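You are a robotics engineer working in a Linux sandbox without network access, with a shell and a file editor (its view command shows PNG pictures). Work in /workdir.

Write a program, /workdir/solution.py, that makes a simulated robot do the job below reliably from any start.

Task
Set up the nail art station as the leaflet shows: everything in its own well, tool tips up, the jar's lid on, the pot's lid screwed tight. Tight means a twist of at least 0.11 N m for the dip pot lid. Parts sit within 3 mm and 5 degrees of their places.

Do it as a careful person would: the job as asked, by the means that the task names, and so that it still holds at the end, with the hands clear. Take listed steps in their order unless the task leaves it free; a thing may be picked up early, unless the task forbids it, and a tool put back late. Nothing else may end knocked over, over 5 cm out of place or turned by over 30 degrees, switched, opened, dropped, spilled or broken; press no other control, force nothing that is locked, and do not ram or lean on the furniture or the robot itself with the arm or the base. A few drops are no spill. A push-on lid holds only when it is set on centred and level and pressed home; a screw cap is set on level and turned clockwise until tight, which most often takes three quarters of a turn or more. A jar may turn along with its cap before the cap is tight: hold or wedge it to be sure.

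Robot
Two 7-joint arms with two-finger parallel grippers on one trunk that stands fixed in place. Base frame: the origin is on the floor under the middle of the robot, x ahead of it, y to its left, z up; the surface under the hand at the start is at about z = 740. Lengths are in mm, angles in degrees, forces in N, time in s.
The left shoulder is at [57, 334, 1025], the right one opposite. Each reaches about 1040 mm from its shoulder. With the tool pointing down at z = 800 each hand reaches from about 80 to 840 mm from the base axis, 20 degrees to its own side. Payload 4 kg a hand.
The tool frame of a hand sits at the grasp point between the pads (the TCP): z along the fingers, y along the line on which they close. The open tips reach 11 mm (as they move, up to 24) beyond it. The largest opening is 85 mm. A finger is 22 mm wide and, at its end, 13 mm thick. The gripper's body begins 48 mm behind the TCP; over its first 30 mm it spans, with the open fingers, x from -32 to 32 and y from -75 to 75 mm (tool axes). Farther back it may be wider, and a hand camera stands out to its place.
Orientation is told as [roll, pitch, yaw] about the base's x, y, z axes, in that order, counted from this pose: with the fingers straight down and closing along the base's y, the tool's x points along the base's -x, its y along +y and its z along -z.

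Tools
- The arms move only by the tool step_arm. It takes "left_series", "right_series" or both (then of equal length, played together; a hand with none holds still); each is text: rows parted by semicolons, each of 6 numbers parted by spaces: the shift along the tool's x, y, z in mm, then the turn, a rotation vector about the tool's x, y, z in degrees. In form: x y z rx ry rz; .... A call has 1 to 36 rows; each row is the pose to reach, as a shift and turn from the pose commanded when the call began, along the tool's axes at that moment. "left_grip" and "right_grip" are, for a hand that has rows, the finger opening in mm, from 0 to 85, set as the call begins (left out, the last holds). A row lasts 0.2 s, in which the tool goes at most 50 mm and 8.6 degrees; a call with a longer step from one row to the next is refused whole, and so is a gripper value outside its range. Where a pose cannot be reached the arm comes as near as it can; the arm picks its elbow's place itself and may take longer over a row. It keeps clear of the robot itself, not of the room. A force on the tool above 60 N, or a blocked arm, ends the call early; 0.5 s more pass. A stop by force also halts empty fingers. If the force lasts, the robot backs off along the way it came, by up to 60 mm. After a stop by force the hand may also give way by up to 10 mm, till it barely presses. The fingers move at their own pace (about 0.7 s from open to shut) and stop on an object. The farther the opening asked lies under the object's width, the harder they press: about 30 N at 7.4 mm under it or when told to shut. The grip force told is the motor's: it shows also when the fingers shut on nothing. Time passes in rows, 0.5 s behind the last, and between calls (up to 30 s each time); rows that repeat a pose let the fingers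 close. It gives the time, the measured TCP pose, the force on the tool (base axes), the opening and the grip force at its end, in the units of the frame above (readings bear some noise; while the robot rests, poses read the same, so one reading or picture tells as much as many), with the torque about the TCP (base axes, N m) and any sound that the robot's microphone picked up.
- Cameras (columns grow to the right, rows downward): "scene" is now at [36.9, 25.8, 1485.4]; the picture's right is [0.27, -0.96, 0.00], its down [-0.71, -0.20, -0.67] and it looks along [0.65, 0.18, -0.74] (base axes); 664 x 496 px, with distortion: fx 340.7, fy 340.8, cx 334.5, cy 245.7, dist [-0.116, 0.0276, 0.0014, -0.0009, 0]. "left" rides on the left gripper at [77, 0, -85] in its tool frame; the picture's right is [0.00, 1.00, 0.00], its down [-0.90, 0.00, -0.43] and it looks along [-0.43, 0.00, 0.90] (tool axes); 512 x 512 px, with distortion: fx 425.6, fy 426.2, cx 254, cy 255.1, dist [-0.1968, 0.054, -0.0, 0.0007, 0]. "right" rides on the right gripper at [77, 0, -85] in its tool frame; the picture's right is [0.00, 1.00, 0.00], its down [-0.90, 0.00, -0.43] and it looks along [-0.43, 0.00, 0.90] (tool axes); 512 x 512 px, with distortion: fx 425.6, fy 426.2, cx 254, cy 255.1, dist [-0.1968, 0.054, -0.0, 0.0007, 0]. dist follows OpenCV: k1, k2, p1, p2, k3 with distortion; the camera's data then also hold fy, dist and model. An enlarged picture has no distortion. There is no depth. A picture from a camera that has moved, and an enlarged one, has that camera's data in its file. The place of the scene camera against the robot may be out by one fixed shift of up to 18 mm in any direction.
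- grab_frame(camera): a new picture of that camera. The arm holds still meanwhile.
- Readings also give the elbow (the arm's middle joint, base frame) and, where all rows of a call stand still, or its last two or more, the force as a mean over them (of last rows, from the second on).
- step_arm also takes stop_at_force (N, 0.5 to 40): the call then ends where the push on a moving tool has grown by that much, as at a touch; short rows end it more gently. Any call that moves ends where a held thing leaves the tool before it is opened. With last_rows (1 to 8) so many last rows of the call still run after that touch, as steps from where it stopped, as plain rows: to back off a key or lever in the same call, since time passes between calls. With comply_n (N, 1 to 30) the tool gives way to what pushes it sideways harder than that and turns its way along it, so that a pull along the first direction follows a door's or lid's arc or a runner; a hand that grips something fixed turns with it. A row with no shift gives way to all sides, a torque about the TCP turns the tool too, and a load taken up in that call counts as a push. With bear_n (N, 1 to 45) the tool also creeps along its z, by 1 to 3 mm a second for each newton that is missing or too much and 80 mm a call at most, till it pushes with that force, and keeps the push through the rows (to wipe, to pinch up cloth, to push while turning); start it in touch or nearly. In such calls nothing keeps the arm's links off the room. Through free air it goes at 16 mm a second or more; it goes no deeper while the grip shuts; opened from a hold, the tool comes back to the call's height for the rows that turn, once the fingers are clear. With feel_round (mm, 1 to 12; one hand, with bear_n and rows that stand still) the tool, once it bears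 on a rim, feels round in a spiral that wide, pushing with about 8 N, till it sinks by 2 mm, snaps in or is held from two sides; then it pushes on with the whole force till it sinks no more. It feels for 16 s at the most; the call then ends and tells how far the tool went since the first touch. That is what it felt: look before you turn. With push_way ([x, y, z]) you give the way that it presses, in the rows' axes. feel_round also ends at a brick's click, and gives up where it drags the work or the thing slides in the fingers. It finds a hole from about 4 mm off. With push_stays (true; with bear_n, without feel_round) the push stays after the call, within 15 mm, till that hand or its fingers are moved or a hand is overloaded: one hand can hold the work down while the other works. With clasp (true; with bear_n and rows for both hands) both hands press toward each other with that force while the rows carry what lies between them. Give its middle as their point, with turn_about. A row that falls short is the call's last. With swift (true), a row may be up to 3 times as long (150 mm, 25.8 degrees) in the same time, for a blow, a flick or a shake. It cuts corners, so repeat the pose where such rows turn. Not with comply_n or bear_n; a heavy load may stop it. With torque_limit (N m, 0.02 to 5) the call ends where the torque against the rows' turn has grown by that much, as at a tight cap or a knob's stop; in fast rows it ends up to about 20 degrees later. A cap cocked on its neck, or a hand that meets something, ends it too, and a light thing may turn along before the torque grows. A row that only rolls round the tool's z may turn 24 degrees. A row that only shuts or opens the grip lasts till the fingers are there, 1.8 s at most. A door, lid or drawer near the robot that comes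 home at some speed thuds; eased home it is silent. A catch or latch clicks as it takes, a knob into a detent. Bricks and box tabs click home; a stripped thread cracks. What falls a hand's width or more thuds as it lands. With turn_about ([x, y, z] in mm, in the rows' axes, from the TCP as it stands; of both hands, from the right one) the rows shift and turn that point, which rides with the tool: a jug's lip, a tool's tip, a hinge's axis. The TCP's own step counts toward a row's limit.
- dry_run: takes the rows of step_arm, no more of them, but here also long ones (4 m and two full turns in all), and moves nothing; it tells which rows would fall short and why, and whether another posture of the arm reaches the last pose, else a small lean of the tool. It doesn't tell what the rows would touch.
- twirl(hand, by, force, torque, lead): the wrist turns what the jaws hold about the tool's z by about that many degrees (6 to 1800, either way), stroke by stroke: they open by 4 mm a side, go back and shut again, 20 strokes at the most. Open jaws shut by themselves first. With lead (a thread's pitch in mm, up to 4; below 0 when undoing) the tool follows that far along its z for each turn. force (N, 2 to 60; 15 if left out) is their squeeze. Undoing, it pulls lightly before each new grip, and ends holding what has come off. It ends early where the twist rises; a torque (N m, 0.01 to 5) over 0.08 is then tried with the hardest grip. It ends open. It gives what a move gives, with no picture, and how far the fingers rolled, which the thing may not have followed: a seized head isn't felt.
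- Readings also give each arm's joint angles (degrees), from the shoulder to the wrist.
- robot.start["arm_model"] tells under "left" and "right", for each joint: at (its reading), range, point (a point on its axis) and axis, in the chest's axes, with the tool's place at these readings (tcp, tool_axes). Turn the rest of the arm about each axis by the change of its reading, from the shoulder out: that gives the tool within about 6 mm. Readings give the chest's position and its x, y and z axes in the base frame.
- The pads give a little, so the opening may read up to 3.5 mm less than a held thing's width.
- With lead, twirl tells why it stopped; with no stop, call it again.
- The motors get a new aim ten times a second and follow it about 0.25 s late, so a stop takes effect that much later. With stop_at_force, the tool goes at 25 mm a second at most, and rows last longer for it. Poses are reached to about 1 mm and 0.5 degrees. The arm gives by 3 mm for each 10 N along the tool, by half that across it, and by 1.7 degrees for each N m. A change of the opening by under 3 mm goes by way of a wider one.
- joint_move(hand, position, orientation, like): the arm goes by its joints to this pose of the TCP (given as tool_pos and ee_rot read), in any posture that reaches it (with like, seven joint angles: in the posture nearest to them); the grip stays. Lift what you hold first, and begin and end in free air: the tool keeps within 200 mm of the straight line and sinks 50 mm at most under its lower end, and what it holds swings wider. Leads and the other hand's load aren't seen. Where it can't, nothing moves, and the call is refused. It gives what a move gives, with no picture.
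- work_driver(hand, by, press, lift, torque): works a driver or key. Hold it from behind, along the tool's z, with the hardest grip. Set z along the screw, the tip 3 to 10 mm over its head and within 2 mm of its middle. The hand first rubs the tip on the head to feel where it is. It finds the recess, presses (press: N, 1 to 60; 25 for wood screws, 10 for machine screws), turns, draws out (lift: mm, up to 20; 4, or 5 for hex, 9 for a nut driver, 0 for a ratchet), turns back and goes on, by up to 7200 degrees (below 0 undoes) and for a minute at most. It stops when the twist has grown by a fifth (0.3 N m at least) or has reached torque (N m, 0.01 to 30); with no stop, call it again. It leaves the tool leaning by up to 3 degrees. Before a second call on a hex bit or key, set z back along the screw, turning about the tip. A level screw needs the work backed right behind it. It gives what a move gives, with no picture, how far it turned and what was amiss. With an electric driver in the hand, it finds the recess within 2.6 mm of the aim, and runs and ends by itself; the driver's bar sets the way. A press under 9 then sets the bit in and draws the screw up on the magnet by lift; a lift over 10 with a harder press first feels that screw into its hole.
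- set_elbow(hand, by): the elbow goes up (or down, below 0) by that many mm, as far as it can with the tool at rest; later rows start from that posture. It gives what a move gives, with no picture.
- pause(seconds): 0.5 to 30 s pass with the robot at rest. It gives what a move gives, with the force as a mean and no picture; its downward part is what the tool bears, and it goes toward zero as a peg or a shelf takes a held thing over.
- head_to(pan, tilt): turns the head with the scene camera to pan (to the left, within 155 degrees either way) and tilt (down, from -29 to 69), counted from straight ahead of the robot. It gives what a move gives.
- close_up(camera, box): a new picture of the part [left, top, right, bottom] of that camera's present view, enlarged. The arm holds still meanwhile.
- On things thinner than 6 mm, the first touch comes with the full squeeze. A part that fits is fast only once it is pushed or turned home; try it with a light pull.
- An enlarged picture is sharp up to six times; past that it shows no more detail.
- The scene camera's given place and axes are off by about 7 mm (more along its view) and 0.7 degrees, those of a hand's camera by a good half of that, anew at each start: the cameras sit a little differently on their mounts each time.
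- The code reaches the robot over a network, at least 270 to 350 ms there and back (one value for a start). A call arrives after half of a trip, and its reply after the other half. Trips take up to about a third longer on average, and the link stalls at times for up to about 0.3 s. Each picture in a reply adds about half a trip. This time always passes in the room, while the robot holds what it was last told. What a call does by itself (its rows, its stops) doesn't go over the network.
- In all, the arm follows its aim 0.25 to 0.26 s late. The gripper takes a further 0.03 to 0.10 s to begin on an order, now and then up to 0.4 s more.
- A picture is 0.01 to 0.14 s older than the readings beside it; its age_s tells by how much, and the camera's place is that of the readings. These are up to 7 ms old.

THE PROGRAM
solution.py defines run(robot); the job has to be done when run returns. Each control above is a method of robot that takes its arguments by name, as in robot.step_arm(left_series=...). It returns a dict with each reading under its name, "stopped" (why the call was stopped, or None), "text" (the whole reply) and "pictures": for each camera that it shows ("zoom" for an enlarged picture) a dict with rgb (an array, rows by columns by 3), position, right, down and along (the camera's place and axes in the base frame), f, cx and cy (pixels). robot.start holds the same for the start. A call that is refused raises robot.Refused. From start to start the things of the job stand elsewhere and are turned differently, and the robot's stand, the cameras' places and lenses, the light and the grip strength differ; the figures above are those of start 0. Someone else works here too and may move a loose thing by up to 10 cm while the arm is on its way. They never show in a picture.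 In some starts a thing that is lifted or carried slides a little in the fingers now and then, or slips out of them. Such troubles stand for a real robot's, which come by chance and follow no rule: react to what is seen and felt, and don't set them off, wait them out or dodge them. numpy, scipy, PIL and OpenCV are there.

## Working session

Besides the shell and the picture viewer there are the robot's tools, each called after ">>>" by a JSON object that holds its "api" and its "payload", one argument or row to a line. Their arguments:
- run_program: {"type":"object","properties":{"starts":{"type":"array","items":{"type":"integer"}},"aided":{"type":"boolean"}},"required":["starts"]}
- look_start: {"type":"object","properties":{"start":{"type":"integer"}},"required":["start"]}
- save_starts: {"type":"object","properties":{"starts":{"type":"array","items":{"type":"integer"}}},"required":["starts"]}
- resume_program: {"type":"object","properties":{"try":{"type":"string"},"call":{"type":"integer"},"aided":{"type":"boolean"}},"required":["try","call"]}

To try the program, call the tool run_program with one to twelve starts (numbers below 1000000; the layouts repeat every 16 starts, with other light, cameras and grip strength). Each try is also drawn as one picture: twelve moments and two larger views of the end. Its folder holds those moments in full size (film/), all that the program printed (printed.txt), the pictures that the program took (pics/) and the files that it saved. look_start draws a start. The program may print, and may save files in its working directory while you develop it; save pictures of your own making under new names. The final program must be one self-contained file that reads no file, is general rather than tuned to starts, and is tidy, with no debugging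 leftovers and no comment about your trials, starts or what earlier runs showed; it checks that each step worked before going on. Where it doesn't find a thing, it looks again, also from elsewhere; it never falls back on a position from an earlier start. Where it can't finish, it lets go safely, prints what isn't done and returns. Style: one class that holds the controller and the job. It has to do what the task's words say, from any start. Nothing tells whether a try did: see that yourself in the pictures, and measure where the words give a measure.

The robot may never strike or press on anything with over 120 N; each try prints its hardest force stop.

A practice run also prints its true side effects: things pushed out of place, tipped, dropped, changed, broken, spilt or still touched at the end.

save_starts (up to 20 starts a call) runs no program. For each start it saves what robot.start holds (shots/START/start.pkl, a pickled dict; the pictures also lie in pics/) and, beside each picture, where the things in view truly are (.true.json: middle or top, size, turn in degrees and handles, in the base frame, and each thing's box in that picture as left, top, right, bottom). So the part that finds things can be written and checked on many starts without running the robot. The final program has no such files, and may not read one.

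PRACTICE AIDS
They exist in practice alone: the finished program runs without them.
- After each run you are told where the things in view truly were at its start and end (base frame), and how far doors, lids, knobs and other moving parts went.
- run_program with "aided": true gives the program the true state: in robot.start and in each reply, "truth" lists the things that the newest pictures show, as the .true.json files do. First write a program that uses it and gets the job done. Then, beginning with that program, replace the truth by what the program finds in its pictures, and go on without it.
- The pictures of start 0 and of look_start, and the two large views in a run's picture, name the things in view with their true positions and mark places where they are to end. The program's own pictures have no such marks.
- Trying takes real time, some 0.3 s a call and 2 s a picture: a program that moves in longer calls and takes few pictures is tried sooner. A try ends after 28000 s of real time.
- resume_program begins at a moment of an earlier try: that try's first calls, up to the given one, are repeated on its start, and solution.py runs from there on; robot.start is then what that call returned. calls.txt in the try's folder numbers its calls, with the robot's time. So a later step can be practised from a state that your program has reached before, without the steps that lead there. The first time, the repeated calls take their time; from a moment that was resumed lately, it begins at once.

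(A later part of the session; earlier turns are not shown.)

```bash
cd /workdir/dev; sed -n 1,480p p5_robot.py | cat -n
```

```text
     1	# ---------------------------------------------------------------------------------- the robot
     2	
     3	SEEN = 0.5          # the least score at which a part counts as found
     4	TIGHT = 0.2         # the twist, in N m, to which the pot's lid is screwed; the task asks for 0.11
     5	PITCH = 3.0         # of the pot's thread
     6	SLIDE = 22.0        # how far a carried part may slide in the fingers and still clear everything
     7	TRIES = 8           # for each part
     8	
     9	
    10	class Setback(Exception):
    11	    """A step did not work out."""
    12	
    13	
    14	class Station:
    15	    """The controller and the job."""
    16	
    17	    def __init__(self, robot):
    18	        self.robot = robot
    19	        self.readings = dict(robot.start)
    20	        chest, arms = np.array(robot.start["chest position"]), robot.start["arm_model"]
    21	        self.shoulders = {hand: chest + arms[hand]["point"][1] for hand in SIDES}
    22	        self.mounts = dict.fromkeys(SIDES, MOUNT)
    23	        self.scene_error = np.eye(4)
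    24	        self.desk = DESK
    25	        self.organiser = None
    26	        self.leaflets = []
    27	        self.rest = None
    28	        self.ground = np.zeros((0, 3))      # spots that look like the desk
    29	        self.shelf = np.zeros((0, 3))       # those of them on which a part can safely be set down
    30	        self.models = dict(PARTS)
    31	        self.places = {}        # where each part was last seen
    32	        self.last_seen = {}     # the same for parts that have gone missing
    33	        self.unsearched = {}    # for a missing part: the spots at which no hand has looked for it yet
    34	        self.held = {}          # for a hand that holds a part: its name and its pose in the hand
    35	        self.seated = set()     # the parts that have been put in their places
    36	        self.relayed = set()    # the parts that have been set down on their way
    37	        self.snags = []         # a hand's poses for grips that came to nothing
    38	        self.mirages = []       # parts that the head took to be where a hand then did not find them
    39	
    40	    # ------------------------------------------------------------------------------ readings
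    41	
    42	    def call(self, control, **arguments):
    43	        try:
    44	            reply = getattr(self.robot, control)(**arguments)
    45	        except self.robot.Refused as refusal:
    46	            raise Setback(f"a move was refused: {refusal}") from refusal
    47	        self.readings.update(reply)
    48	        return reply["stopped"]
    49	
    50	    def tool(self, hand):
    51	        pose = shift(*self.readings[f"{hand}_tool_pos"])
    52	        pose[:3, :3] = Rotation.from_euler("xyz", self.readings[f"{hand}_ee_rot"], degrees=True).as_matrix()
    53	        return pose @ DOWN
    54	
    55	    def width(self, hand):
    56	        return self.readings[f"{hand}_width"]
    57	
    58	    def bodies(self, width):
    59	        return hand_solids(int(np.clip(round(width), 0, 85)))
    60	
    61	    def load(self, hand):
    62	        """The pose of the part that a hand holds."""
    63	        return self.tool(hand) @ self.held[hand][1]
    64	
    65	    # ----------------------------------------------------------------------- what stands where
    66	
    67	    def parts_but(self, names):
    68	        return [(self.models[name], pose) for name, pose in self.places.items() if name not in names]
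    69	
    70	    def obstacles(self, *names):
    71	        """Points on all that stands on the desk, but for these parts."""
    72	        things = [(ORGANISER, self.organiser), *((LEAFLET, pose) for pose in self.leaflets)]
    73	        if self.rest is not None and not set(names) & set(TOOLS):
    74	            things.append((REST, self.rest))
    75	        return np.vstack([apply(pose, model.skin) for model, pose in things + self.parts_but(names)])
    76	
    77	    def blockers(self, *names):
    78	        """What may hide a thing from a camera, but for the things named."""
    79	        things = self.parts_but(names)
    80	        things += [(self.models[name], self.load(hand)) for hand, (name, *_) in self.held.items() if name not in names]
    81	        if "organiser" not in names:
    82	            things.append((ORGANISER, self.organiser))
    83	        return [(body, pose, 1.5) for model, pose in things for body in model.solids]
    84	
    85	    def target(self, name):
    86	        """Where the leaflet puts a part."""
    87	        if name in LIDS:
    88	            vessel, height = LIDS[name]
    89	            return self.places[vessel] @ shift(z=height)
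    90	        x, y, _, depth = WELLS[name]
    91	        return self.organiser @ shift(x, y, TOP - depth)
    92	
    93	    def vacant(self, name, pose):
    94	        """Whether a part could be here, given what else is."""
    95	        middle = apply(pose, self.models[name].solids[0].middle)
    96	        for leaflet in self.leaflets:
    97	            x, y, _ = apply(inv(leaflet), middle)
    98	            if abs(x) < 210 and y > 0:
    99	                return False
   100	        if sunk(self.organiser, apply(pose, self.models[name].skin)) > 4:
   101	            return False
   102	        others = self.parts_but([name, LIDS[name][0]] if name in LIDS else [name])
   103	        return all(gap(model.solids, where, middle[None]) > 3 for model, where in others)
   104	
   105	    # -------------------------------------------------------------------------------- moving
   106	
   107	    def play(self, hand, poses, grip=None, **options):
   108	        """Moves a hand through these poses, and tells why it stopped early if it did."""
   109	        if grip is not None:
   110	            options[f"{hand}_grip"] = float(np.clip(grip, 0, 85))
   111	        for first in range(0, len(poses), 30):
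   112	            back = inv(self.tool(hand))
   113	            if first and norm((back @ poses[first - 1])[:3, 3]) > 15:
   114	                raise Setback("the arm fell short")
   115	            rows = (" ".join(f"{value:.2f}" for value in vector_of(back @ pose)) for pose in poses[first:first + 30])
   116	            stopped = self.call("step_arm", **{f"{hand}_series": ";".join(rows)}, **options)
   117	            if self.slipped(hand):
   118	                raise Setback("it slipped out of the fingers")
   119	            if stopped:
   120	                return stopped
   121	        return None
   122	
   123	    def slipped(self, hand):
   124	        return hand in self.held and self.width(hand) < self.held[hand][2] - 4
   125	
   126	    def move(self, hand, goal, grip=None, pace=40.0):
   127	        """Moves a hand straight to a pose through free air."""
   128	        stopped = self.play(hand, line(self.tool(hand), goal, pace), grip)
   129	        if stopped:
   130	            raise Setback(stopped)
   131	
   132	    def settle(self, hand, goal, within=0.8):
   133	        """Moves a hand straight to a pose and corrects what it falls short by."""
   134	        for _ in range(4):
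   135	            error = vector_of(inv(self.tool(hand)) @ goal)
   136	            if norm(error[:3]) < within and norm(error[3:]) < 0.5 * within + 0.2:
   137	                return
   138	            self.move(hand, goal, pace=20.0)
   139	        if norm((self.tool(hand) - goal)[:3, 3]) > within + 2.5:
   140	            raise Setback("the arm fell short")
   141	
   142	    def feel(self, hand, goal, force, pace):
   143	        """Moves a hand straight to a pose until it touches something; tells whether it did."""
   144	        return self.play(hand, line(self.tool(hand), goal, pace), stop_at_force=force) is not None
   145	
   146	    def grip(self, hand, width):
   147	        self.play(hand, [self.tool(hand)], grip=width)
   148	
   149	    def path(self, hand, goal):
   150	        """Poses on the way to a goal that keep the wrist off its stops, with the fingers down in between if need be."""
   151	        start, shoulder, pace = self.tool(hand), self.shoulders[hand], 20 if hand in self.held else 40
   152	        for first, last in ((start, goal), (drawn_in(shoulder, start), drawn_in(shoulder, goal))):
   153	            head, tail = [start, *line(start, first, pace)], line(last, goal, pace)
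   154	            roll = 180 - SIDES[hand] * self.readings[f"{hand}_joint angles"][6]
   155	            for pose in [*head, *between(first, last, 24), *tail]:
   156	                roll += wrap(posture(shoulder, pose)[2] - roll)
   157	            poses = [*head, *line(first, last, pace, -360 * (roll // 360)), *tail]
   158	            stretch, bend, _ = np.max([posture(shoulder, pose) for pose in poses], axis=0)
   159	            if stretch < 722 and bend < 112:
   160	                break
   161	        return poses
   162	
   163	    def route(self, hand, goal, width):
   164	        """Poses that lead a hand over everything to a spot above the goal; a load stays as low as it can."""
   165	        path = self.path(hand, goal)
   166	        groups = [(self.bodies(width), np.eye(4))]
   167	        if hand in self.held:
   168	            name, inside, _ = self.held[hand]
   169	            groups += [(self.models[name].solids, shift(z=slide) @ inside) for slide in (0, SLIDE)]
   170	        corners = np.vstack([apply(inside, body.corners) for bodies, inside in groups for body in bodies])
   171	        points = np.zeros((0, 3)) if self.organiser is None else self.obstacles()
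   172	        low = (hand in self.held and {*self.places, *self.seated, name} == set(PARTS)
   173	               and np.ptp([tilt_of(pose) for pose in path]) < 20)
   174	
   175	        def clear_height(pose):
   176	            height = self.desk + (2 if low else 90) - (corners @ pose[2, :3]).min()
   177	            if not low or pose is path[0]:
   178	                height = max(height, pose[2, 3])
   179	            while height < self.desk + 400 and any(
   180	                    gap(bodies, shift(z=height - pose[2, 3]) @ pose @ inside, points) < 12 for bodies, inside in groups):
   181	                height += 4
   182	            return height
   183	
   184	        heights = maximum_filter1d([clear_height(pose) for pose in path], 3)
   185	        heights[-1] = max(heights[-1], goal[2, 3])
   186	        heights = np.minimum(np.maximum.accumulate(heights), np.maximum.accumulate(heights[::-1])[::-1])
   187	        return [shift(z=height - pose[2, 3]) @ pose for pose, height in zip(path, heights)]
   188	
   189	    def travel(self, hand, goal, grip=None, within=3.0):
   190	        """Takes a hand to a pose by rising, crossing over, and coming down; with a load it goes slowly."""
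   191	        poses = self.route(hand, goal, max(self.width(hand), grip or 0))
   192	        rows = line(self.tool(hand), poses[0], 20)
   193	        for one, other in zip(poses, poses[1:]):
   194	            rows += line(one, other, 22 if hand in self.held else 44)
   195	        stopped = self.play(hand, rows, grip)
   196	        if stopped:
   197	            raise Setback(stopped)
   198	        self.settle(hand, goal, within)
   199	
   200	    def twisted(self, hand):
   201	        swivel, pitch, twist, _, _, bend, _ = self.readings[f"{hand}_joint angles"]
   202	        return abs(swivel) > 80 or pitch < 0 or abs(twist) > 100 or bend < 0
   203	
   204	    def park(self, hand):
   205	        """Takes a hand out of the other's way and out of the head's view, and untwists its arm."""
   206	        side = SIDES[hand]
   207	        goal = hand_pose([460, 560 * side, self.desk + 280], 180)
   208	        if norm((self.tool(hand) - goal)[:3, 3]) < 20:
   209	            return
   210	        with suppress(Setback):
   211	            self.travel(hand, goal, within=8.0)
   212	        astray = norm((self.tool(hand) - goal)[:3, 3]) > 20
   213	        if (astray or self.twisted(hand)) and hand not in self.held and self.tool(hand)[2, 3] > self.desk + 220:
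   214	            self.call("joint_move", hand=hand, position=goal[:3, 3].tolist(), orientation=[0, 0, 180],
   215	                      like=[15 * side, 25, -20 * side, 85, 10 * side, 75, -20 * side])
   216	        elif astray:
   217	            self.move(hand, shift(z=60) @ self.tool(hand))
   218	            raise Setback("an arm could not get out of the way")
   219	
   220	    def reach_out(self, hand, goal, grip=None):
   221	        self.park(OTHER[hand])
   222	        self.travel(hand, goal, grip)
   223	
   224	    # -------------------------------------------------------------------------------- seeing
   225	
   226	    def bare_desk(self, camera):
   227	        """The spots on the desk that the organiser does not hide from a camera."""
   228	        if self.organiser is None:
   229	            return self.ground
   230	        return self.ground[~hidden(camera[:3, 3], self.ground, [(ORGANISER.solids[0], self.organiser, 20)])]
   231	
   232	    def look(self, hand):
   233	        picture = self.robot.grab_frame(camera=hand)["pictures"][hand]
   234	        pose = self.tool(hand) @ self.mounts[hand]
   235	        view = make_view(picture, pose, self.bare_desk(pose))
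   236	        view.blockers = [(body, self.tool(hand), 1.5) for body in self.bodies(self.width(hand))[:4]]
   237	        view.blockers += [(body, self.tool(OTHER[hand]), 3.0) for body in self.bodies(self.width(OTHER[hand]))]
   238	        return view
   239	
   240	    def survey(self):
   241	        """Three enlarged pictures of the desk from the head, with the arms out of the way."""
   242	        for hand in SIDES:
   243	            self.park(hand)
   244	        self.call("head_to", pan=3, tilt=55)
   245	        lens, views = self.robot.start["pictures"]["scene"], []
   246	        for column in (-1, 0, 1):
   247	            box = np.array([column - 1, -0.78, column + 1, 0.78]) * 0.45 * lens["f"] + [lens["cx"], lens["cy"]] * 2
   248	            box = np.clip(box, 0, [*lens["rgb"].shape[1::-1]] * 2).astype(int).tolist()
   249	            picture = self.robot.close_up(camera="scene", box=box)["pictures"]["zoom"]
   250	            pose = self.scene_error @ camera_pose(picture)
   251	            views.append(make_view(picture, pose, self.bare_desk(pose)))
   252	        return views
   253	
   254	    def find_organiser(self, views):
   255	        box, blockers, fits = np.array([-150, 150, -80, 80]), self.blockers("organiser"), []
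   256	        for rough in stencil(views, "wood", sheet(WORK_AREA, 5, self.desk + TOP), box, box + [-30, 30, -30, 30]):
   257	            view = min(views, key=lambda view: norm(project(view, rough[:3, 3]) - view.size / 2))
   258	            attitudes = [turn(z=bearing(rough[:, 0]) + yaw) for yaw in (-2, 0, 2, 178, 180, 182)]
   259	            for pose in search(view, ORGANISER, attitudes, grid(24, 3) + rough[:3, 3] - TOP * UP, keep=3):
   260	                fits.append(refine_level([view], ORGANISER, pose, blockers, reach=4, rise=3))
   261	        fit = best_of(fits)
   262	        if fit.score < SEEN:
   263	            raise Setback("the organiser was not found")
   264	        return fit.pose
   265	
   266	    def find_leaflets(self, views):
   267	        area = (apply(self.organiser, ORGANISER.corners)[:, 0].max(), 1000, -540, 900)
   268	        poses = stencil(views, "paper", sheet(area, 4, self.desk), (-210, 210, 0, 36), (-240, 240, -24, 36),
   269	                        keep=4, yaws=range(-120, -59, 3))
   270	        self.leaflets = []
   271	        for fit in sorted((refine_level(views, LEAFLET, pose, reach=12) for pose in poses), key=lambda fit: -fit.score):
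   272	            if fit.score > 0.4 and all(abs(apply(inv(other), fit.pose[:3, 3])[0]) > 380 for other in self.leaflets):
   273	                self.leaflets.append(fit.pose)
   274	
   275	    def find(self, views, name, area=WORK_AREA):
   276	        """The best fit of a part in this area: a tool on the rest or the desk, anything else upright."""
   277	        model, blockers = self.models[name], self.blockers(name)
   278	        if name in TOOLS:
   279	            fits = [fit for height in ((14, 0) if self.rest is not None else (14,))
   280	                    for fit in find_lying(views, model, area, self.desk + height, blockers)]
   281	            for fit in fits if self.rest is not None else ():
   282	                x, y, z = apply(inv(self.rest) @ fit.pose, model.solids[0].middle)
   283	                fit.score -= 0.1 * ((abs(x) < 45 and abs(y) < 70) != (z > 11))      # it neither floats nor sinks
   284	        else:
   285	            fits = find_upright(views, model, area, self.desk, blockers)
   286	            if name in self.last_seen:
   287	                fits += [fit for fit in find_upright(views, model, area, self.desk + TOP, blockers)
   288	                         if sunk(self.organiser, fit.pose[None, :3, 3]) > -30]
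   289	        if name in self.last_seen and (name not in LIDS or LIDS[name][0] in self.places):
   290	            fits.append(refine_level(views, model, self.target(name), blockers))
   291	        fit = best_of(fit for fit in fits if self.vacant(name, fit.pose))
   292	        return polish(views, model, fit.pose, blockers, reach=2.5) if fit.score > 0.2 else fit
   293	
   294	    def find_parts(self, views):
   295	        """Finds the parts that are not yet in place: those of telling colours, then the pale ones, the clearest first."""
   296	        self.places = {name: pose for name, pose in self.places.items() if name in self.seated}
   297	        telling, pale = ("jar", "pot", "pot lid", "amber", "jade", "cocoa", *TOOLS), ("ivory", "saucer", "jar lid")
   298	        for group in (*zip(telling), pale):
   299	            fits = {name: self.find(views, name) for name in group if name not in self.seated}
   300	            for name, fit in sorted(fits.items(), key=lambda pair: -pair[1].score):
   301	                if fit.score and not self.vacant(name, fit.pose):
   302	                    fit = self.find(views, name)
   303	                if fit.score > SEEN - 0.05 and not any(other == name and norm((pose - fit.pose)[:3, 3]) < 10
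   304	                                                       for other, pose in self.mirages):
   305	                    self.places[name] = fit.pose
   306	
   307	    def resurvey(self):
   308	        """New pictures from the head; the organiser is followed if they show it elsewhere."""
   309	        views = self.survey()
   310	        fit = refine_level(views, ORGANISER, self.organiser, self.blockers("organiser"))
   311	        if fit.support < 0.5:
   312	            self.follow(self.find_organiser(views))
   313	        return views
   314	
   315	    def seek(self, name):
   316	        """Looks for a part with a hand where it was last seen, then with the head, then with a hand all over."""
   317	        near = self.last_seen.get(name, self.rest if name in TOOLS and self.rest is not None else self.organiser)
   318	        near = apply(near, self.models[name].solids[0].middle)[:2]
   319	        if name in self.last_seen and self.search_round(name, near):
   320	            return
   321	        self.find_parts(self.resurvey())
   322	        spots = sheet(np.array(WORK_AREA) + [140, -90, 170, -100], 200, 0).reshape(-1, 3)[:, :2]
   323	        spots = self.unsearched.setdefault(name, iter([near, *sorted(spots, key=lambda spot: norm(spot - near))]))
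   324	        if name not in self.places and not any(self.search_round(name, spot) for spot in islice(spots, 3)):
   325	            raise Setback("it was not found")
   326	
   327	    def search_round(self, name, spot):
   328	        """Looks at a spot from three sides for a part in any attitude; tells whether it is there."""
   329	        hand, model, blockers = "left" if spot[1] > 0 else "right", self.models[name], self.blockers(name)
   330	        stations = ((-100, 270, 130), (100, 270, 130), (0, 290, 90), (180, 290, 110), (50, 300, 60), (180, 300, 0))
   331	        views = list(islice(self.views_round(hand, np.r_[spot, self.desk + 25], stations), 3))
   332	        if len(views) < 2:
   333	            return False
   334	        fit = self.find(views, name, around(spot, 140))
   335	        fit.score += 0.08       # a thing at rest is most often level
   336	        for cloud in patches(views, model, around(spot, 140), self.desk, blockers):
   337	            if fit.score < SEEN + 0.3:
   338	                fits = find_anyhow(views, model, cloud, self.organiser, blockers)
   339	                fit = best_of([fit, *(other for other in fits if self.vacant(name, other.pose))])
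   340	        if fit.score < SEEN + 0.08:
   341	            return False
   342	        pose = right_way_up(views, model, fit, blockers).pose
   343	        if tilt_of(pose) < 5:
   344	            pose = polish(views, model, levelled(pose), blockers, reach=3, rise=2).pose
   345	        self.places[name] = pose
   346	        return True
   347	
   348	    def views_round(self, hand, point, stations):
   349	        """Pictures of a point from those stations (azimuth, height, distance out) that a hand can reach."""
   350	        for azimuth, height, out in stations:
   351	            pose = self.vantage(hand, point, bearing(point - self.shoulders[hand]) + SIDES[hand] * azimuth, height, out)
   352	            if pose is not None:
   353	                self.reach_out(hand, pose, grip=85)
   354	                yield self.look(hand)
   355	
   356	    def vantage(self, hand, point, azimuth, height, out):
   357	        """A pose from which a hand's camera, so high and so far out to that side, sees the point."""
   358	        eye = point + apply(turn(z=azimuth), [out, 0, height])
   359	        points, options = self.obstacles(), []
   360	        for lean, swing in product((0, 15, 30, -15, -30), (0, -20, 20, -45, 45, -90, 90)):
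   361	            pose = hand_pose([0, 0, 0], azimuth + 180 + swing, lean)
   362	            pose = shift(*(eye - apply(pose, MOUNT[:3, 3]))) @ pose
   363	            askew = angle_between(point - eye, (pose @ MOUNT @ turn(x=6))[:3, 2])
   364	            if askew < 20 and gap(self.bodies(85), pose, points) > 25:
   365	                options.append((strain(self.shoulders[hand], pose) + askew, pose))
   366	        cost, pose = min(options, key=lambda option: option[0], default=(np.inf, None))
   367	        return pose if cost < np.inf else None
   368	
   369	    def sight_organiser(self, view, rise=1.0):
   370	        """The organiser's pose in a hand camera's picture, which may have it off in height by rise."""
   371	        blockers = self.blockers("organiser")
   372	        last = shift(z=self.desk - self.organiser[2, 3]) @ self.organiser
   373	        fits = [refine_level([view], ORGANISER, last, blockers, 4, rise)]
   374	        if fits[0].support < 0.7:
   375	            attitudes = [turn(z=bearing(last[:, 0]) + yaw) for yaw in (-3, 0, 3)]
   376	            guesses = [pose for height in {0, *np.round([-0.1 * rise, 0.1 * rise]) * 8}
   377	                       for pose in search(view, ORGANISER, attitudes, last[:3, 3] + grid(45, 3) + height * UP, keep=2)]
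   378	            fits += [refine_level([view], ORGANISER, pose, blockers, 10, rise) for pose in [last, *guesses]]
   379	        fit = max(fits, key=lambda fit: fit.support)
   380	        if fit.support < 0.5:
   381	            raise Setback("the organiser is not where it was")
   382	        return fit.pose
   383	
   384	    def calibrate(self, hand):
   385	        """Finds how a camera sits on its hand, from views of the organiser from all round."""
   386	        middle = apply(self.organiser, [0, 0, TOP])
   387	        towards = self.shoulders[hand] - middle
   388	        point, sights = middle + 40 * towards * [1, 1, 0] / norm(towards), []
   389	        stations = ((-110, 250, 120), (-45, 300, 60), (0, 260, 30), (45, 230, 150), (110, 270, 110))
   390	        for view in self.views_round(hand, point, stations):
   391	            with suppress(Setback):
   392	                fit = refine_freely([view], ORGANISER, self.sight_organiser(view, rise=10), reach=3, tilt=2)
   393	                sights.append((self.tool(hand), inv(view.pose) @ fit.pose))
   394	        if len(sights) < 3:
   395	            raise Setback("the organiser cannot be seen from enough sides")
   396	        guess = shift(*self.organiser[:2, 3], self.desk) @ turn(z=bearing(self.organiser[:, 0]))
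   397	
   398	        def placed(unknowns):
   399	            return shift(*unknowns[6:9]) @ guess @ turn(z=unknowns[9])
   400	
   401	        def errors(unknowns):
   402	            return np.concatenate([vector_of(inv(placed(unknowns)) @ tool @ MOUNT @ step(unknowns[:6]) @ seen)
   403	                                   * [1, 1, 1, 3, 3, 3] for tool, seen in sights])
   404	
   405	        spread, unknowns = [6, 6, 8, 0.7, 0.7, 0.7, 50, 50, 0.7, 5], np.zeros(10)
   406	        for scale in (20, 4, 1, 0.4):
   407	            unknowns = solve(errors, 1.0, unknowns, spread, scale)
   408	        if np.sort(abs(errors(unknowns)))[-3] > 2.5:
   409	            raise Setback("the views of the organiser disagree")
   410	        self.mounts[hand], self.organiser = MOUNT @ step(unknowns[:6]), placed(unknowns)
   411	
   412	    def get_ready(self):
   413	        views = self.survey()
   414	        seen = self.organiser = self.find_organiser(views)
   415	        self.ground = desk_spots(views, self.desk)
   416	        self.find_leaflets(views)
   417	        heights = []
   418	        for hand in SIDES:
   419	            self.calibrate(hand)
   420	            heights.append(self.organiser[2, 3])
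   421	        self.desk = self.organiser[2, 3] = np.mean(heights)
   422	        error = self.organiser @ inv(refine_freely(views, ORGANISER, seen, tilt=0.3).pose)
   423	        self.scene_error = error @ self.scene_error
   424	        for view in views:
   425	            view.pose = error @ view.pose
   426	        self.find_leaflets(views)
   427	        self.find_parts(views)
   428	        tools = [self.places[name] for name in TOOLS if name in self.places]
   429	        if tools:
   430	            x, y, _ = np.mean([apply(pose, [0, 0, 55]) for pose in tools], axis=0)
   431	            self.rest = shift(x, y, self.desk) @ turn(z=bearing(tools[0][:, 2]))
   432	        self.ground = desk_spots(views, self.desk)
   433	        points = self.obstacles()
   434	        sides = ConvexHull(points[points[:, 2] < self.desk + 6, :2]).equations      # between these is desk
   435	        self.shelf = self.ground[(self.ground[:, :2] @ sides[:, :2].T + sides[:, 2]).max(1) < -20]
   436	
   437	    def lose(self, name, pose):
   438	        self.places.pop(name, None)
   439	        self.seated.discard(name)
   440	        self.unsearched.pop(name, None)
   441	        self.last_seen[name] = pose
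   442	
   443	    def sight(self, view, name):
   444	        """Finds a part in a hand camera's picture, where it last was or near by; tells how far off."""
   445	        model, last, blockers = self.models[name], self.places[name], self.blockers(name)
   446	        if name not in TOOLS:
   447	            fit = polish([view], model, last, blockers)
   448	        elif tilt_of(last) < 45:
   449	            fit = max((way([view], model, last, blockers) for way in (polish, refine_leaning)), key=lambda fit: fit.support)
   450	        else:
   451	            fit = best_of(polish([view], model, pose, blockers, rise=0.5) for pose in (last, end_over_end(model, last)))
   452	        fit.score = max(fit.score, fit.support - 0.2)       # from straight above, a part shows little of its colour
   453	        for reach in (20, 140):
   454	            if fit.score < SEEN + 0.15:
   455	                area = around(apply(last, model.solids[0].middle), reach + 60 * (name in TOOLS))
   456	                fit = best_of([fit, self.find([view], name, area)])
   457	        if fit.score < SEEN:
   458	            self.lose(name, last)
   459	            self.mirages.append((name, last))
   460	            raise Setback("it is not where it was")
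   461	        if name not in TOOLS:       # its outline does not tell which way it faces
   462	            by = bearing((inv(fit.pose) @ last)[:, 0])
   463	            fit.pose = fit.pose @ turn(z=by - wrap(by, 90) * model.square)
   464	        self.places[name] = fit.pose
   465	        return norm((fit.pose - last)[:3, 3])
   466	
   467	    def sight_neighbours(self, view, name):
   468	        """Brings the places of the loose parts round a part up to date."""
   469	        for other, pose in list(self.places.items()):
   470	            if other == name or other in self.seated or norm((pose - self.places[name])[:2, 3]) > 200:
   471	                continue
   472	            model, blockers = self.models[other], self.blockers(other)
   473	            fit = refine_level([view], model, pose, blockers, reach=7)
   474	            if fit.score < 0.25 and shown_share(view, model, pose, blockers) > 0.6:
   475	                fit = self.find([view], other, around(apply(pose, model.solids[0].middle), 170))
   476	            if fit.score > SEEN + 0.1:
   477	                self.places[other] = fit.pose
   478	
   479	    def read_turn(self, view, name):
   480	        """Finds which way the saucer's dots or the open pot's labels face."""
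```

```bash
cd /workdir/dev; cat -n p5_robot.py | sed -n 481,780p
```

```text
   481	        marked = name == "saucer" or name == "pot" and "pot lid" not in self.seated
   482	        if marked and tilt_of(self.places[name]) < 3:
   483	            by = (dots_turn if name == "saucer" else slit_turn)(view, self.places[name])
   484	            if by is None:
   485	                raise Setback("it cannot be seen which way it faces")
   486	            self.places[name] = self.places[name] @ turn(z=by)
   487	
   488	    def sight_load(self, hand, view):
   489	        """Finds how a part sits in the fingers, which it may have slid in; tells by how much it has swung."""
   490	        name, inside, width = self.held[hand]
   491	        model, tool, blockers = self.models[name], self.tool(hand), self.blockers(name)
   492	        pads = shift(z=fingertip(width) - 10)
   493	
   494	        def fit_from(first, spread, reach):
   495	            return refine([view], model, lambda u: tool @ pads @ step(first + u) @ inv(pads) @ inside,
   496	                          spread, reach, blockers)
   497	
   498	        give = 0.3 if name in TOOLS else 3.0        # the pads clamp a tool all along their length
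   499	        fit = fit_from(np.zeros(6), [0.8, 0.5, 0.8, 0.3, max(give / 2, 0.3), 1], 2.0)
   500	        slides = [(out, 0) for out in (0, 5, 10, 15)]
   501	        if name not in TOOLS:
   502	            slides += [(2, 9), (2, -9)]
   503	        for enough in (1.0, 0.5):
   504	            if fit.support < enough:
   505	                slid = max((fit_from(np.array([0, 0, out, 0, swing, 0]), [give, 0.5, 3, 0.3, give * 1.6, 1], 3.0)
   506	                            for out, swing in slides), key=lambda fit: fit.support)
   507	                fit = slid if slid.support > fit.support + 0.12 else fit
   508	            slides = product((0, 7, 14, 21, 28), (0,) if name in TOOLS else range(-40, 41, 10))
   509	        if fit.support > 0.35:
   510	            self.held[hand] = name, inv(tool) @ fit.pose, width
   511	        return angle_between(inside[:3, 2], self.held[hand][1][:3, 2])
   512	
   513	    # ------------------------------------------------------------------------------ planning
   514	
   515	    def cost_of(self, hand, pose, width, points, clear=3.0):
   516	        """How awkward and cramped a pose near the desk is, and the way up from it."""
   517	        shoulder = self.shoulders[hand]
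   518	        cost = strain(shoulder, pose) + 0.3 * strain(shoulder, shift(z=85) @ pose)
   519	        if cost == np.inf:
   520	            return cost
   521	        room = gap(self.bodies(width), pose, points)
   522	        return cost + 3 * max(14 - room, 0) if room > clear else np.inf
   523	
   524	    def drawn_back(self, pose, grasp, width):
   525	        """A grasp on a part at this pose, drawn back to keep the fingertips off what is under it, and by how much."""
   526	        tips = apply(pose @ grasp, np.vstack([pad.corners for pad in self.bodies(width)[:2]]))
   527	        room = min(tips[:, 2].min() - self.desk, gap(ORGANISER.solids, self.organiser, tips))
   528	        back = max(1.5 - room, 0) / abs((pose @ grasp)[2, 2])
   529	        return grasp @ shift(z=-back), back
   530	
   531	    def settings(self, hand, name, grasp, target, points, known=None):
   532	        """The cheapest way to set a part down with this grasp: its cost, and the part's turn."""
   533	        known = {} if known is None else known
   534	        options = []
   535	        for by in range(0, 360, self.models[name].period or 15):
   536	            pose = target @ turn(z=by) @ grasp
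   537	            key = (hand, *np.round(pose[:3].ravel(), 2))
   538	            if key not in known:
   539	                known[key] = self.cost_of(hand, pose, self.models[name].width + 10, points, clear=1.0)
   540	            options.append((known[key], by))
   541	        return min(options)
   542	
   543	    def pickings(self, name, pose, anyhow=False):
   544	        """The ways to pick a part up at this pose, the cheapest first; with anyhow, those that only free it."""
   545	        model, points, ways = self.models[name], self.obstacles(name), []
   546	        if anyhow:
   547	            grips = list(product(range(-135, 136, 15), model.holds))
   548	        else:
   549	            grips = [(lean, model.holds[0] if abs(lean) > STEEP else None) for lean in range(-165, 166, 15)
   550	                     if abs(lean) > STEEP or name not in TOOLS or tilt_of(pose) < 80]
   551	        for yaw, (lean, hold) in product(range(0, 360, 90 if model.square else 15), grips):
   552	            ideal, width = grasp_on(name, yaw, lean, hold), hold[1] if hold else model.width
   553	            slant, roll = 180 - tilt_of(pose @ ideal), abs((pose @ ideal)[2, 1])
   554	            if slant > 52 or roll > (0.72 if model.square or anyhow else 0.14) or (hold and abs(lean) < 45):
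   555	                continue
   556	            grasp, back = self.drawn_back(pose, ideal, width)
   557	            goal = pose @ grasp
   558	            for hand in SIDES:
   559	                if back > 6.5 or strain(self.shoulders[hand], self.lookout(goal)) == np.inf:
   560	                    continue
   561	                cost, more = min((self.cost_of(hand, goal, width + more, points, more / 7) + extra, more)
   562	                                 for more, extra in ((20, 0), (8, 30), (5, 60)))
   563	                change = vector_of(inv(self.tool(hand)) @ goal)
   564	                cost += slant * (2 if hold else 1) + back + norm(change[3:]) / 40 + norm(change[:3]) / 150
   565	                cost += 40 * sum(norm(vector_of(inv(snag) @ goal)) < 12 for snag in self.snags)
   566	                passed = bool(hold) and not anyhow
   567	                if passed:
   568	                    cost += strain(self.shoulders[hand], self.meeting(hand, inv(grasp)))
   569	                if cost < np.inf:
   570	                    ways.append(SimpleNamespace(hand=hand, lean=lean, ideal=ideal, grasp=grasp, back=back, cost=cost,
   571	                                                width=width, opening=width + more, passed=passed, direct=False))
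   572	        return sorted(ways, key=lambda way: way.cost)
   573	
   574	    def plan(self, name, pose, slack=45.0):
   575	        """The best way to take a part from this pose to its place without setting it down, or None.
   576	
   577	        Picking it up that way may cost more than the easiest way by slack.
   578	        """
   579	        if name not in TOOLS and tilt_of(pose) > 3:
   580	            return None
   581	        target, points, known, best = self.target(name), self.obstacles(name), {}, None
   582	        ways = self.pickings(name, pose)
   583	        for way in [way for way in ways if way.cost < ways[0].cost + slack]:
   584	            if best and way.cost > best.cost:
   585	                break
   586	            if way.passed:
   587	                way.cost += self.settings(OTHER[way.hand], name, grasp_on(name, 0), target, points, known)[0]
   588	            elif name in LIDS and (way.lean or way.back):
   589	                continue
   590	            else:
   591	                way.cost += self.settings(way.hand, name, way.grasp, target, points, known)[0]
   592	            if way.cost < (best.cost if best else np.inf):
   593	                best, way.direct = way, True
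   594	        return best
   595	
   596	    def choose(self, name):
   597	        """How to pick a part up: for its place if that can be done, and else to set it down somewhere better."""
   598	        pose = self.places[name]
   599	        slack = np.inf if name in self.relayed else 45.0
   600	        way = self.plan(name, pose, slack)
   601	        ways = [way] if way else self.pickings(name, pose) or self.pickings(name, pose, anyhow=True)
   602	        if not ways:
   603	            self.lose(name, pose)
   604	            self.mirages.append((name, pose))
   605	            raise Setback("no hand can get hold of it")
   606	        return ways[0]
   607	
   608	    def free_spots(self, name, upright):
   609	        """Spots with room for a part, well apart, and the roomiest near the middle first.
   610	
   611	        An upright part may also stand on the flat stretch of the organiser round the tools' holes.
   612	        """
   613	        levels, points, rated = [self.shelf], self.obstacles(), []
   614	        if upright:
   615	            levels.append(apply(self.organiser, [(60, 40, TOP), (100, 40, TOP)]))
   616	        for spots in levels:
   617	            above = points[points[:, 2] > spots[:, 2].max(initial=0) + 2]
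   618	            room = cKDTree(above[:, :2]).query(spots[:, :2])[0] - (70 if name in TOOLS else self.models[name].radius + 18)
   619	            rated += [(4 * min(spare, 30) - norm(spot[:2] - [440, 0]), spot) for spot, spare in zip(spots, room) if spare > 0]
   620	        chosen = []
   621	        for _, spot in sorted(rated, key=lambda pair: -pair[0]):
   622	            if len(chosen) < 40 and all(norm(spot - other) > 25 for other in chosen):
   623	                chosen.append(spot)
   624	        return chosen
   625	
   626	    def restings(self, hand):
   627	        """Poses on the desk in which a hand can leave what it holds: upright if it may, and a tool on its side."""
   628	        name, inside, width = self.held[hand]
   629	        model, points = self.models[name], self.obstacles()
   630	        tilts = {lean: tilt_of(hand_pose([0, 0, 0], 0, lean) @ inside) for lean in range(-70, STEEP + 6)}
   631	        for wanted in (90,) if name in TOOLS else (0, 90, 180) if model.height > 40 else (0, 180):
   632	            lean = min(tilts, key=lambda lean: abs(tilts[lean] - wanted))
   633	            if abs(tilts[lean] - wanted) > (25 if name in TOOLS else 6):
   634	                continue
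   635	            for spot in self.free_spots(name, wanted == 0):
   636	                options = []
   637	                for yaw in range(0, 360, 30):
   638	                    pose = hand_pose([0, 0, 0], yaw, lean) @ inside
   639	                    pose = levelled(pose) if abs(tilts[lean] - wanted) < 6 else pose
   640	                    corners = apply(pose, model.corners)
   641	                    pose = shift(*(spot - [*corners[:, :2].mean(0), corners[:, 2].min()])) @ pose
   642	                    options.append((self.cost_of(hand, pose @ inv(inside), width + 20, points, clear=1.0), pose))
   643	                options.sort(key=lambda option: option[0])
   644	                yield from (pose for cost, pose in options[:3 if model.square or wanted else 1] if cost < 70)
   645	
   646	    # ------------------------------------------------------------------------------ handling
   647	
   648	    def lookout(self, pose):
   649	        """The pose from which a hand looks at what it is about to grip, or has let go of."""
   650	        return pose @ shift(z=-100)
   651	
   652	    def pick(self, name):
   653	        """Finds a part, grips it, and tells how."""
   654	        if name not in self.places:
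   655	            self.seek(name)
   656	        model, way = self.models[name], self.choose(name)
   657	        self.snags.append(self.places[name] @ way.grasp)
   658	        self.reach_out(way.hand, self.lookout(self.snags[-1]), way.opening)
   659	        view = self.look(way.hand)
   660	        self.sight(view, name)
   661	        self.sight_neighbours(view, name)
   662	        self.read_turn(view, name)
   663	        self.snags.pop()
   664	        way = self.choose(name)
   665	        hand, goal = way.hand, self.places[name] @ way.grasp
   666	        self.snags.append(goal)
   667	        clear = shift(z=apply(inv(way.grasp), model.corners)[:, 2].min() - fingertip(way.width) - 14)
   668	        self.reach_out(hand, self.lookout(goal), way.opening)
   669	        self.settle(hand, goal @ clear, within=2.0)
   670	        if self.sight(self.look(hand), name) > 5:
   671	            raise Setback("it was moved")
   672	        goal = self.places[name] @ self.drawn_back(self.places[name], way.ideal, way.width)[0]
   673	        self.settle(hand, goal @ clear, within=1.5)
   674	        pose = self.places[name]
   675	        self.lose(name, pose)       # if the grip fails, it has to be looked for anew
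   676	        if self.feel(hand, goal, force=5, pace=5):
   677	            raise Setback("the fingers met something on their way")
   678	        fit = refine_level([self.look(hand)], model, pose, self.blockers(name), reach=2.5)
   679	        if fit.support < 0.35:
   680	            raise Setback("it is not between the fingers")
   681	        self.close(hand, name, fit.pose, way.width)
   682	        self.snags.pop()
   683	        return way
   684	
   685	    def close(self, hand, name, pose, width):
   686	        """Shuts the fingers on a part at this pose; they centre it between them."""
   687	        self.grip(hand, 0)
   688	        if not -4.5 < self.width(hand) - width < 3:
   689	            raise Setback("the fingers did not close on it properly")
   690	        inside = inv(self.tool(hand)) @ pose
   691	        gripped = apply(inside, [0, 0, apply(inv(inside), [0, 0, fingertip(width) - 8])[2]])
   692	        aligned = turn(*np.degrees(np.cross(inside[:3, 2], inside[:3, 2] * [1, 0, 1])))
   693	        inside = shift(*gripped * [1, 0, 1]) @ aligned @ shift(*-gripped) @ inside
   694	        self.held[hand] = name, inside, self.width(hand)
   695	        self.places.pop(name, None)
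   696	
   697	    def release(self, hand):
   698	        """Opens the fingers as far as there is room, and draws them back."""
   699	        self.places[self.held[hand][0]] = self.load(hand)
   700	        name, _, width = self.held.pop(hand)
   701	        points = self.obstacles(name)
   702	        more = next((by for by in (24, 17) if gap(self.bodies(width + by), self.tool(hand), points) > 4), 10)
   703	        self.grip(hand, width + more)
   704	        self.withdraw(hand)
   705	
   706	    def withdraw(self, hand):
   707	        self.move(hand, self.lookout(self.tool(hand)), pace=25)
   708	
   709	    def set_down(self, hand, pose):
   710	        """Sets a held part down on the desk."""
   711	        self.reach_out(hand, shift(z=25) @ pose @ inv(self.held[hand][1]))
   712	        self.sight_load(hand, self.look(hand))
   713	        goal = pose @ inv(self.held[hand][1])
   714	        self.settle(hand, shift(z=20) @ goal, within=3.0)
   715	        touched = (self.feel(hand, shift(z=5) @ goal, force=3, pace=5)
   716	                   or self.feel(hand, shift(z=-12) @ goal, force=2.5, pace=1))
   717	        if not touched and self.held[hand][0] not in TOOLS:     # a tool swings in the fingers before it bears
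   718	            self.shelf = self.shelf[norm(self.shelf - pose[:3, 3], axis=1) > 80]
   719	            raise Setback("there is nothing under it")
   720	        self.release(hand)
   721	
   722	    def put_aside(self, hand):
   723	        """Sets a held part down on a free spot, from which it can go on to its place if there is one."""
   724	        name, poses = self.held[hand][0], list(islice(self.restings(hand), 90))
   725	        if not poses:
   726	            raise Setback("there is no room to set it down")
   727	        pose = next((pose for pose in poses if self.plan(name, pose)), poses[0])
   728	        self.set_down(hand, pose)
   729	        self.relayed.add(name)
   730	        self.places[name] = pose
   731	        if abs(wrap(tilt_of(pose), 90)) > 6:
   732	            self.lose(name, pose)
   733	
   734	    def let_go(self, hand):
   735	        """Lowers a held part onto whatever is under it and leaves it there."""
   736	        name = self.held[hand][0]
   737	        drop = apply(self.load(hand), self.models[name].corners)[:, 2].min() - self.desk + 10
   738	        touched = self.feel(hand, shift(z=-drop) @ self.tool(hand), force=3, pace=4)
   739	        if not touched and not (norm(self.ground - self.load(hand)[:3, 3], axis=1) < 40).any():
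   740	            raise Setback("there is nothing under it")
   741	        self.release(hand)
   742	        self.lose(name, self.places[name])
   743	
   744	    def meeting(self, giver, inside, most=90):
   745	        """The pose in which a hand holds a part out to the other; the two lean alike, or this one by so much at most."""
   746	        side, way, lean = SIDES[giver], np.sign(inside[0, 2]), (180 - tilt_of(inside)) / 2
   747	        return hand_pose([450, 70 * side, self.desk + 225], 90 * side * way, -min(lean, most) * way)
   748	
   749	    def hand_over(self, giver):
   750	        """Passes a part that is held round its waist to the other hand, which takes it by its upper end.
   751	
   752	        The two hands close at right angles, so that between them they centre it both ways.
   753	        """
   754	        name, inside, _ = self.held[giver]
   755	        taker, model = OTHER[giver], self.models[name]
   756	        self.reach_out(giver, self.meeting(giver, inside, most=46))
   757	        self.settle(giver, self.meeting(giver, inside), within=3.0)
   758	        self.sight_load(giver, self.look(giver))
   759	        pose = self.load(giver)
   760	        across = bearing(np.cross(self.tool(giver)[:3, 1], pose[:3, 2]) @ pose[:3, :3])
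   761	        goal = min((pose @ grasp_on(name, across + yaw) for yaw in (90, -90)),
   762	                   key=lambda goal: strain(self.shoulders[taker], goal))
   763	        self.travel(taker, goal @ shift(z=model.tips - model.height - 50), grip=min(model.width + 26, 72))
   764	        self.settle(taker, goal @ shift(z=model.tips - model.height - 10), within=1.5)
   765	        if self.feel(taker, goal, force=5, pace=5):
   766	            raise Setback("the hands met")
   767	        self.settle(taker, goal, within=0.9)
   768	        self.close(taker, name, self.load(giver), model.width)
   769	        del self.held[giver]
   770	        self.grip(giver, girth(model) + 24)
   771	        self.move(giver, self.tool(giver) @ shift(z=-80), pace=25)
   772	        self.park(giver)
   773	        return taker
   774	
   775	    def follow(self, organiser):
   776	        """Takes note of the organiser's new pose; what stands in it has gone along."""
   777	        for name in self.seated & set(self.places):
   778	            self.places[name] = organiser @ inv(self.organiser) @ self.places[name]
   779	        self.organiser = organiser
   780	
```

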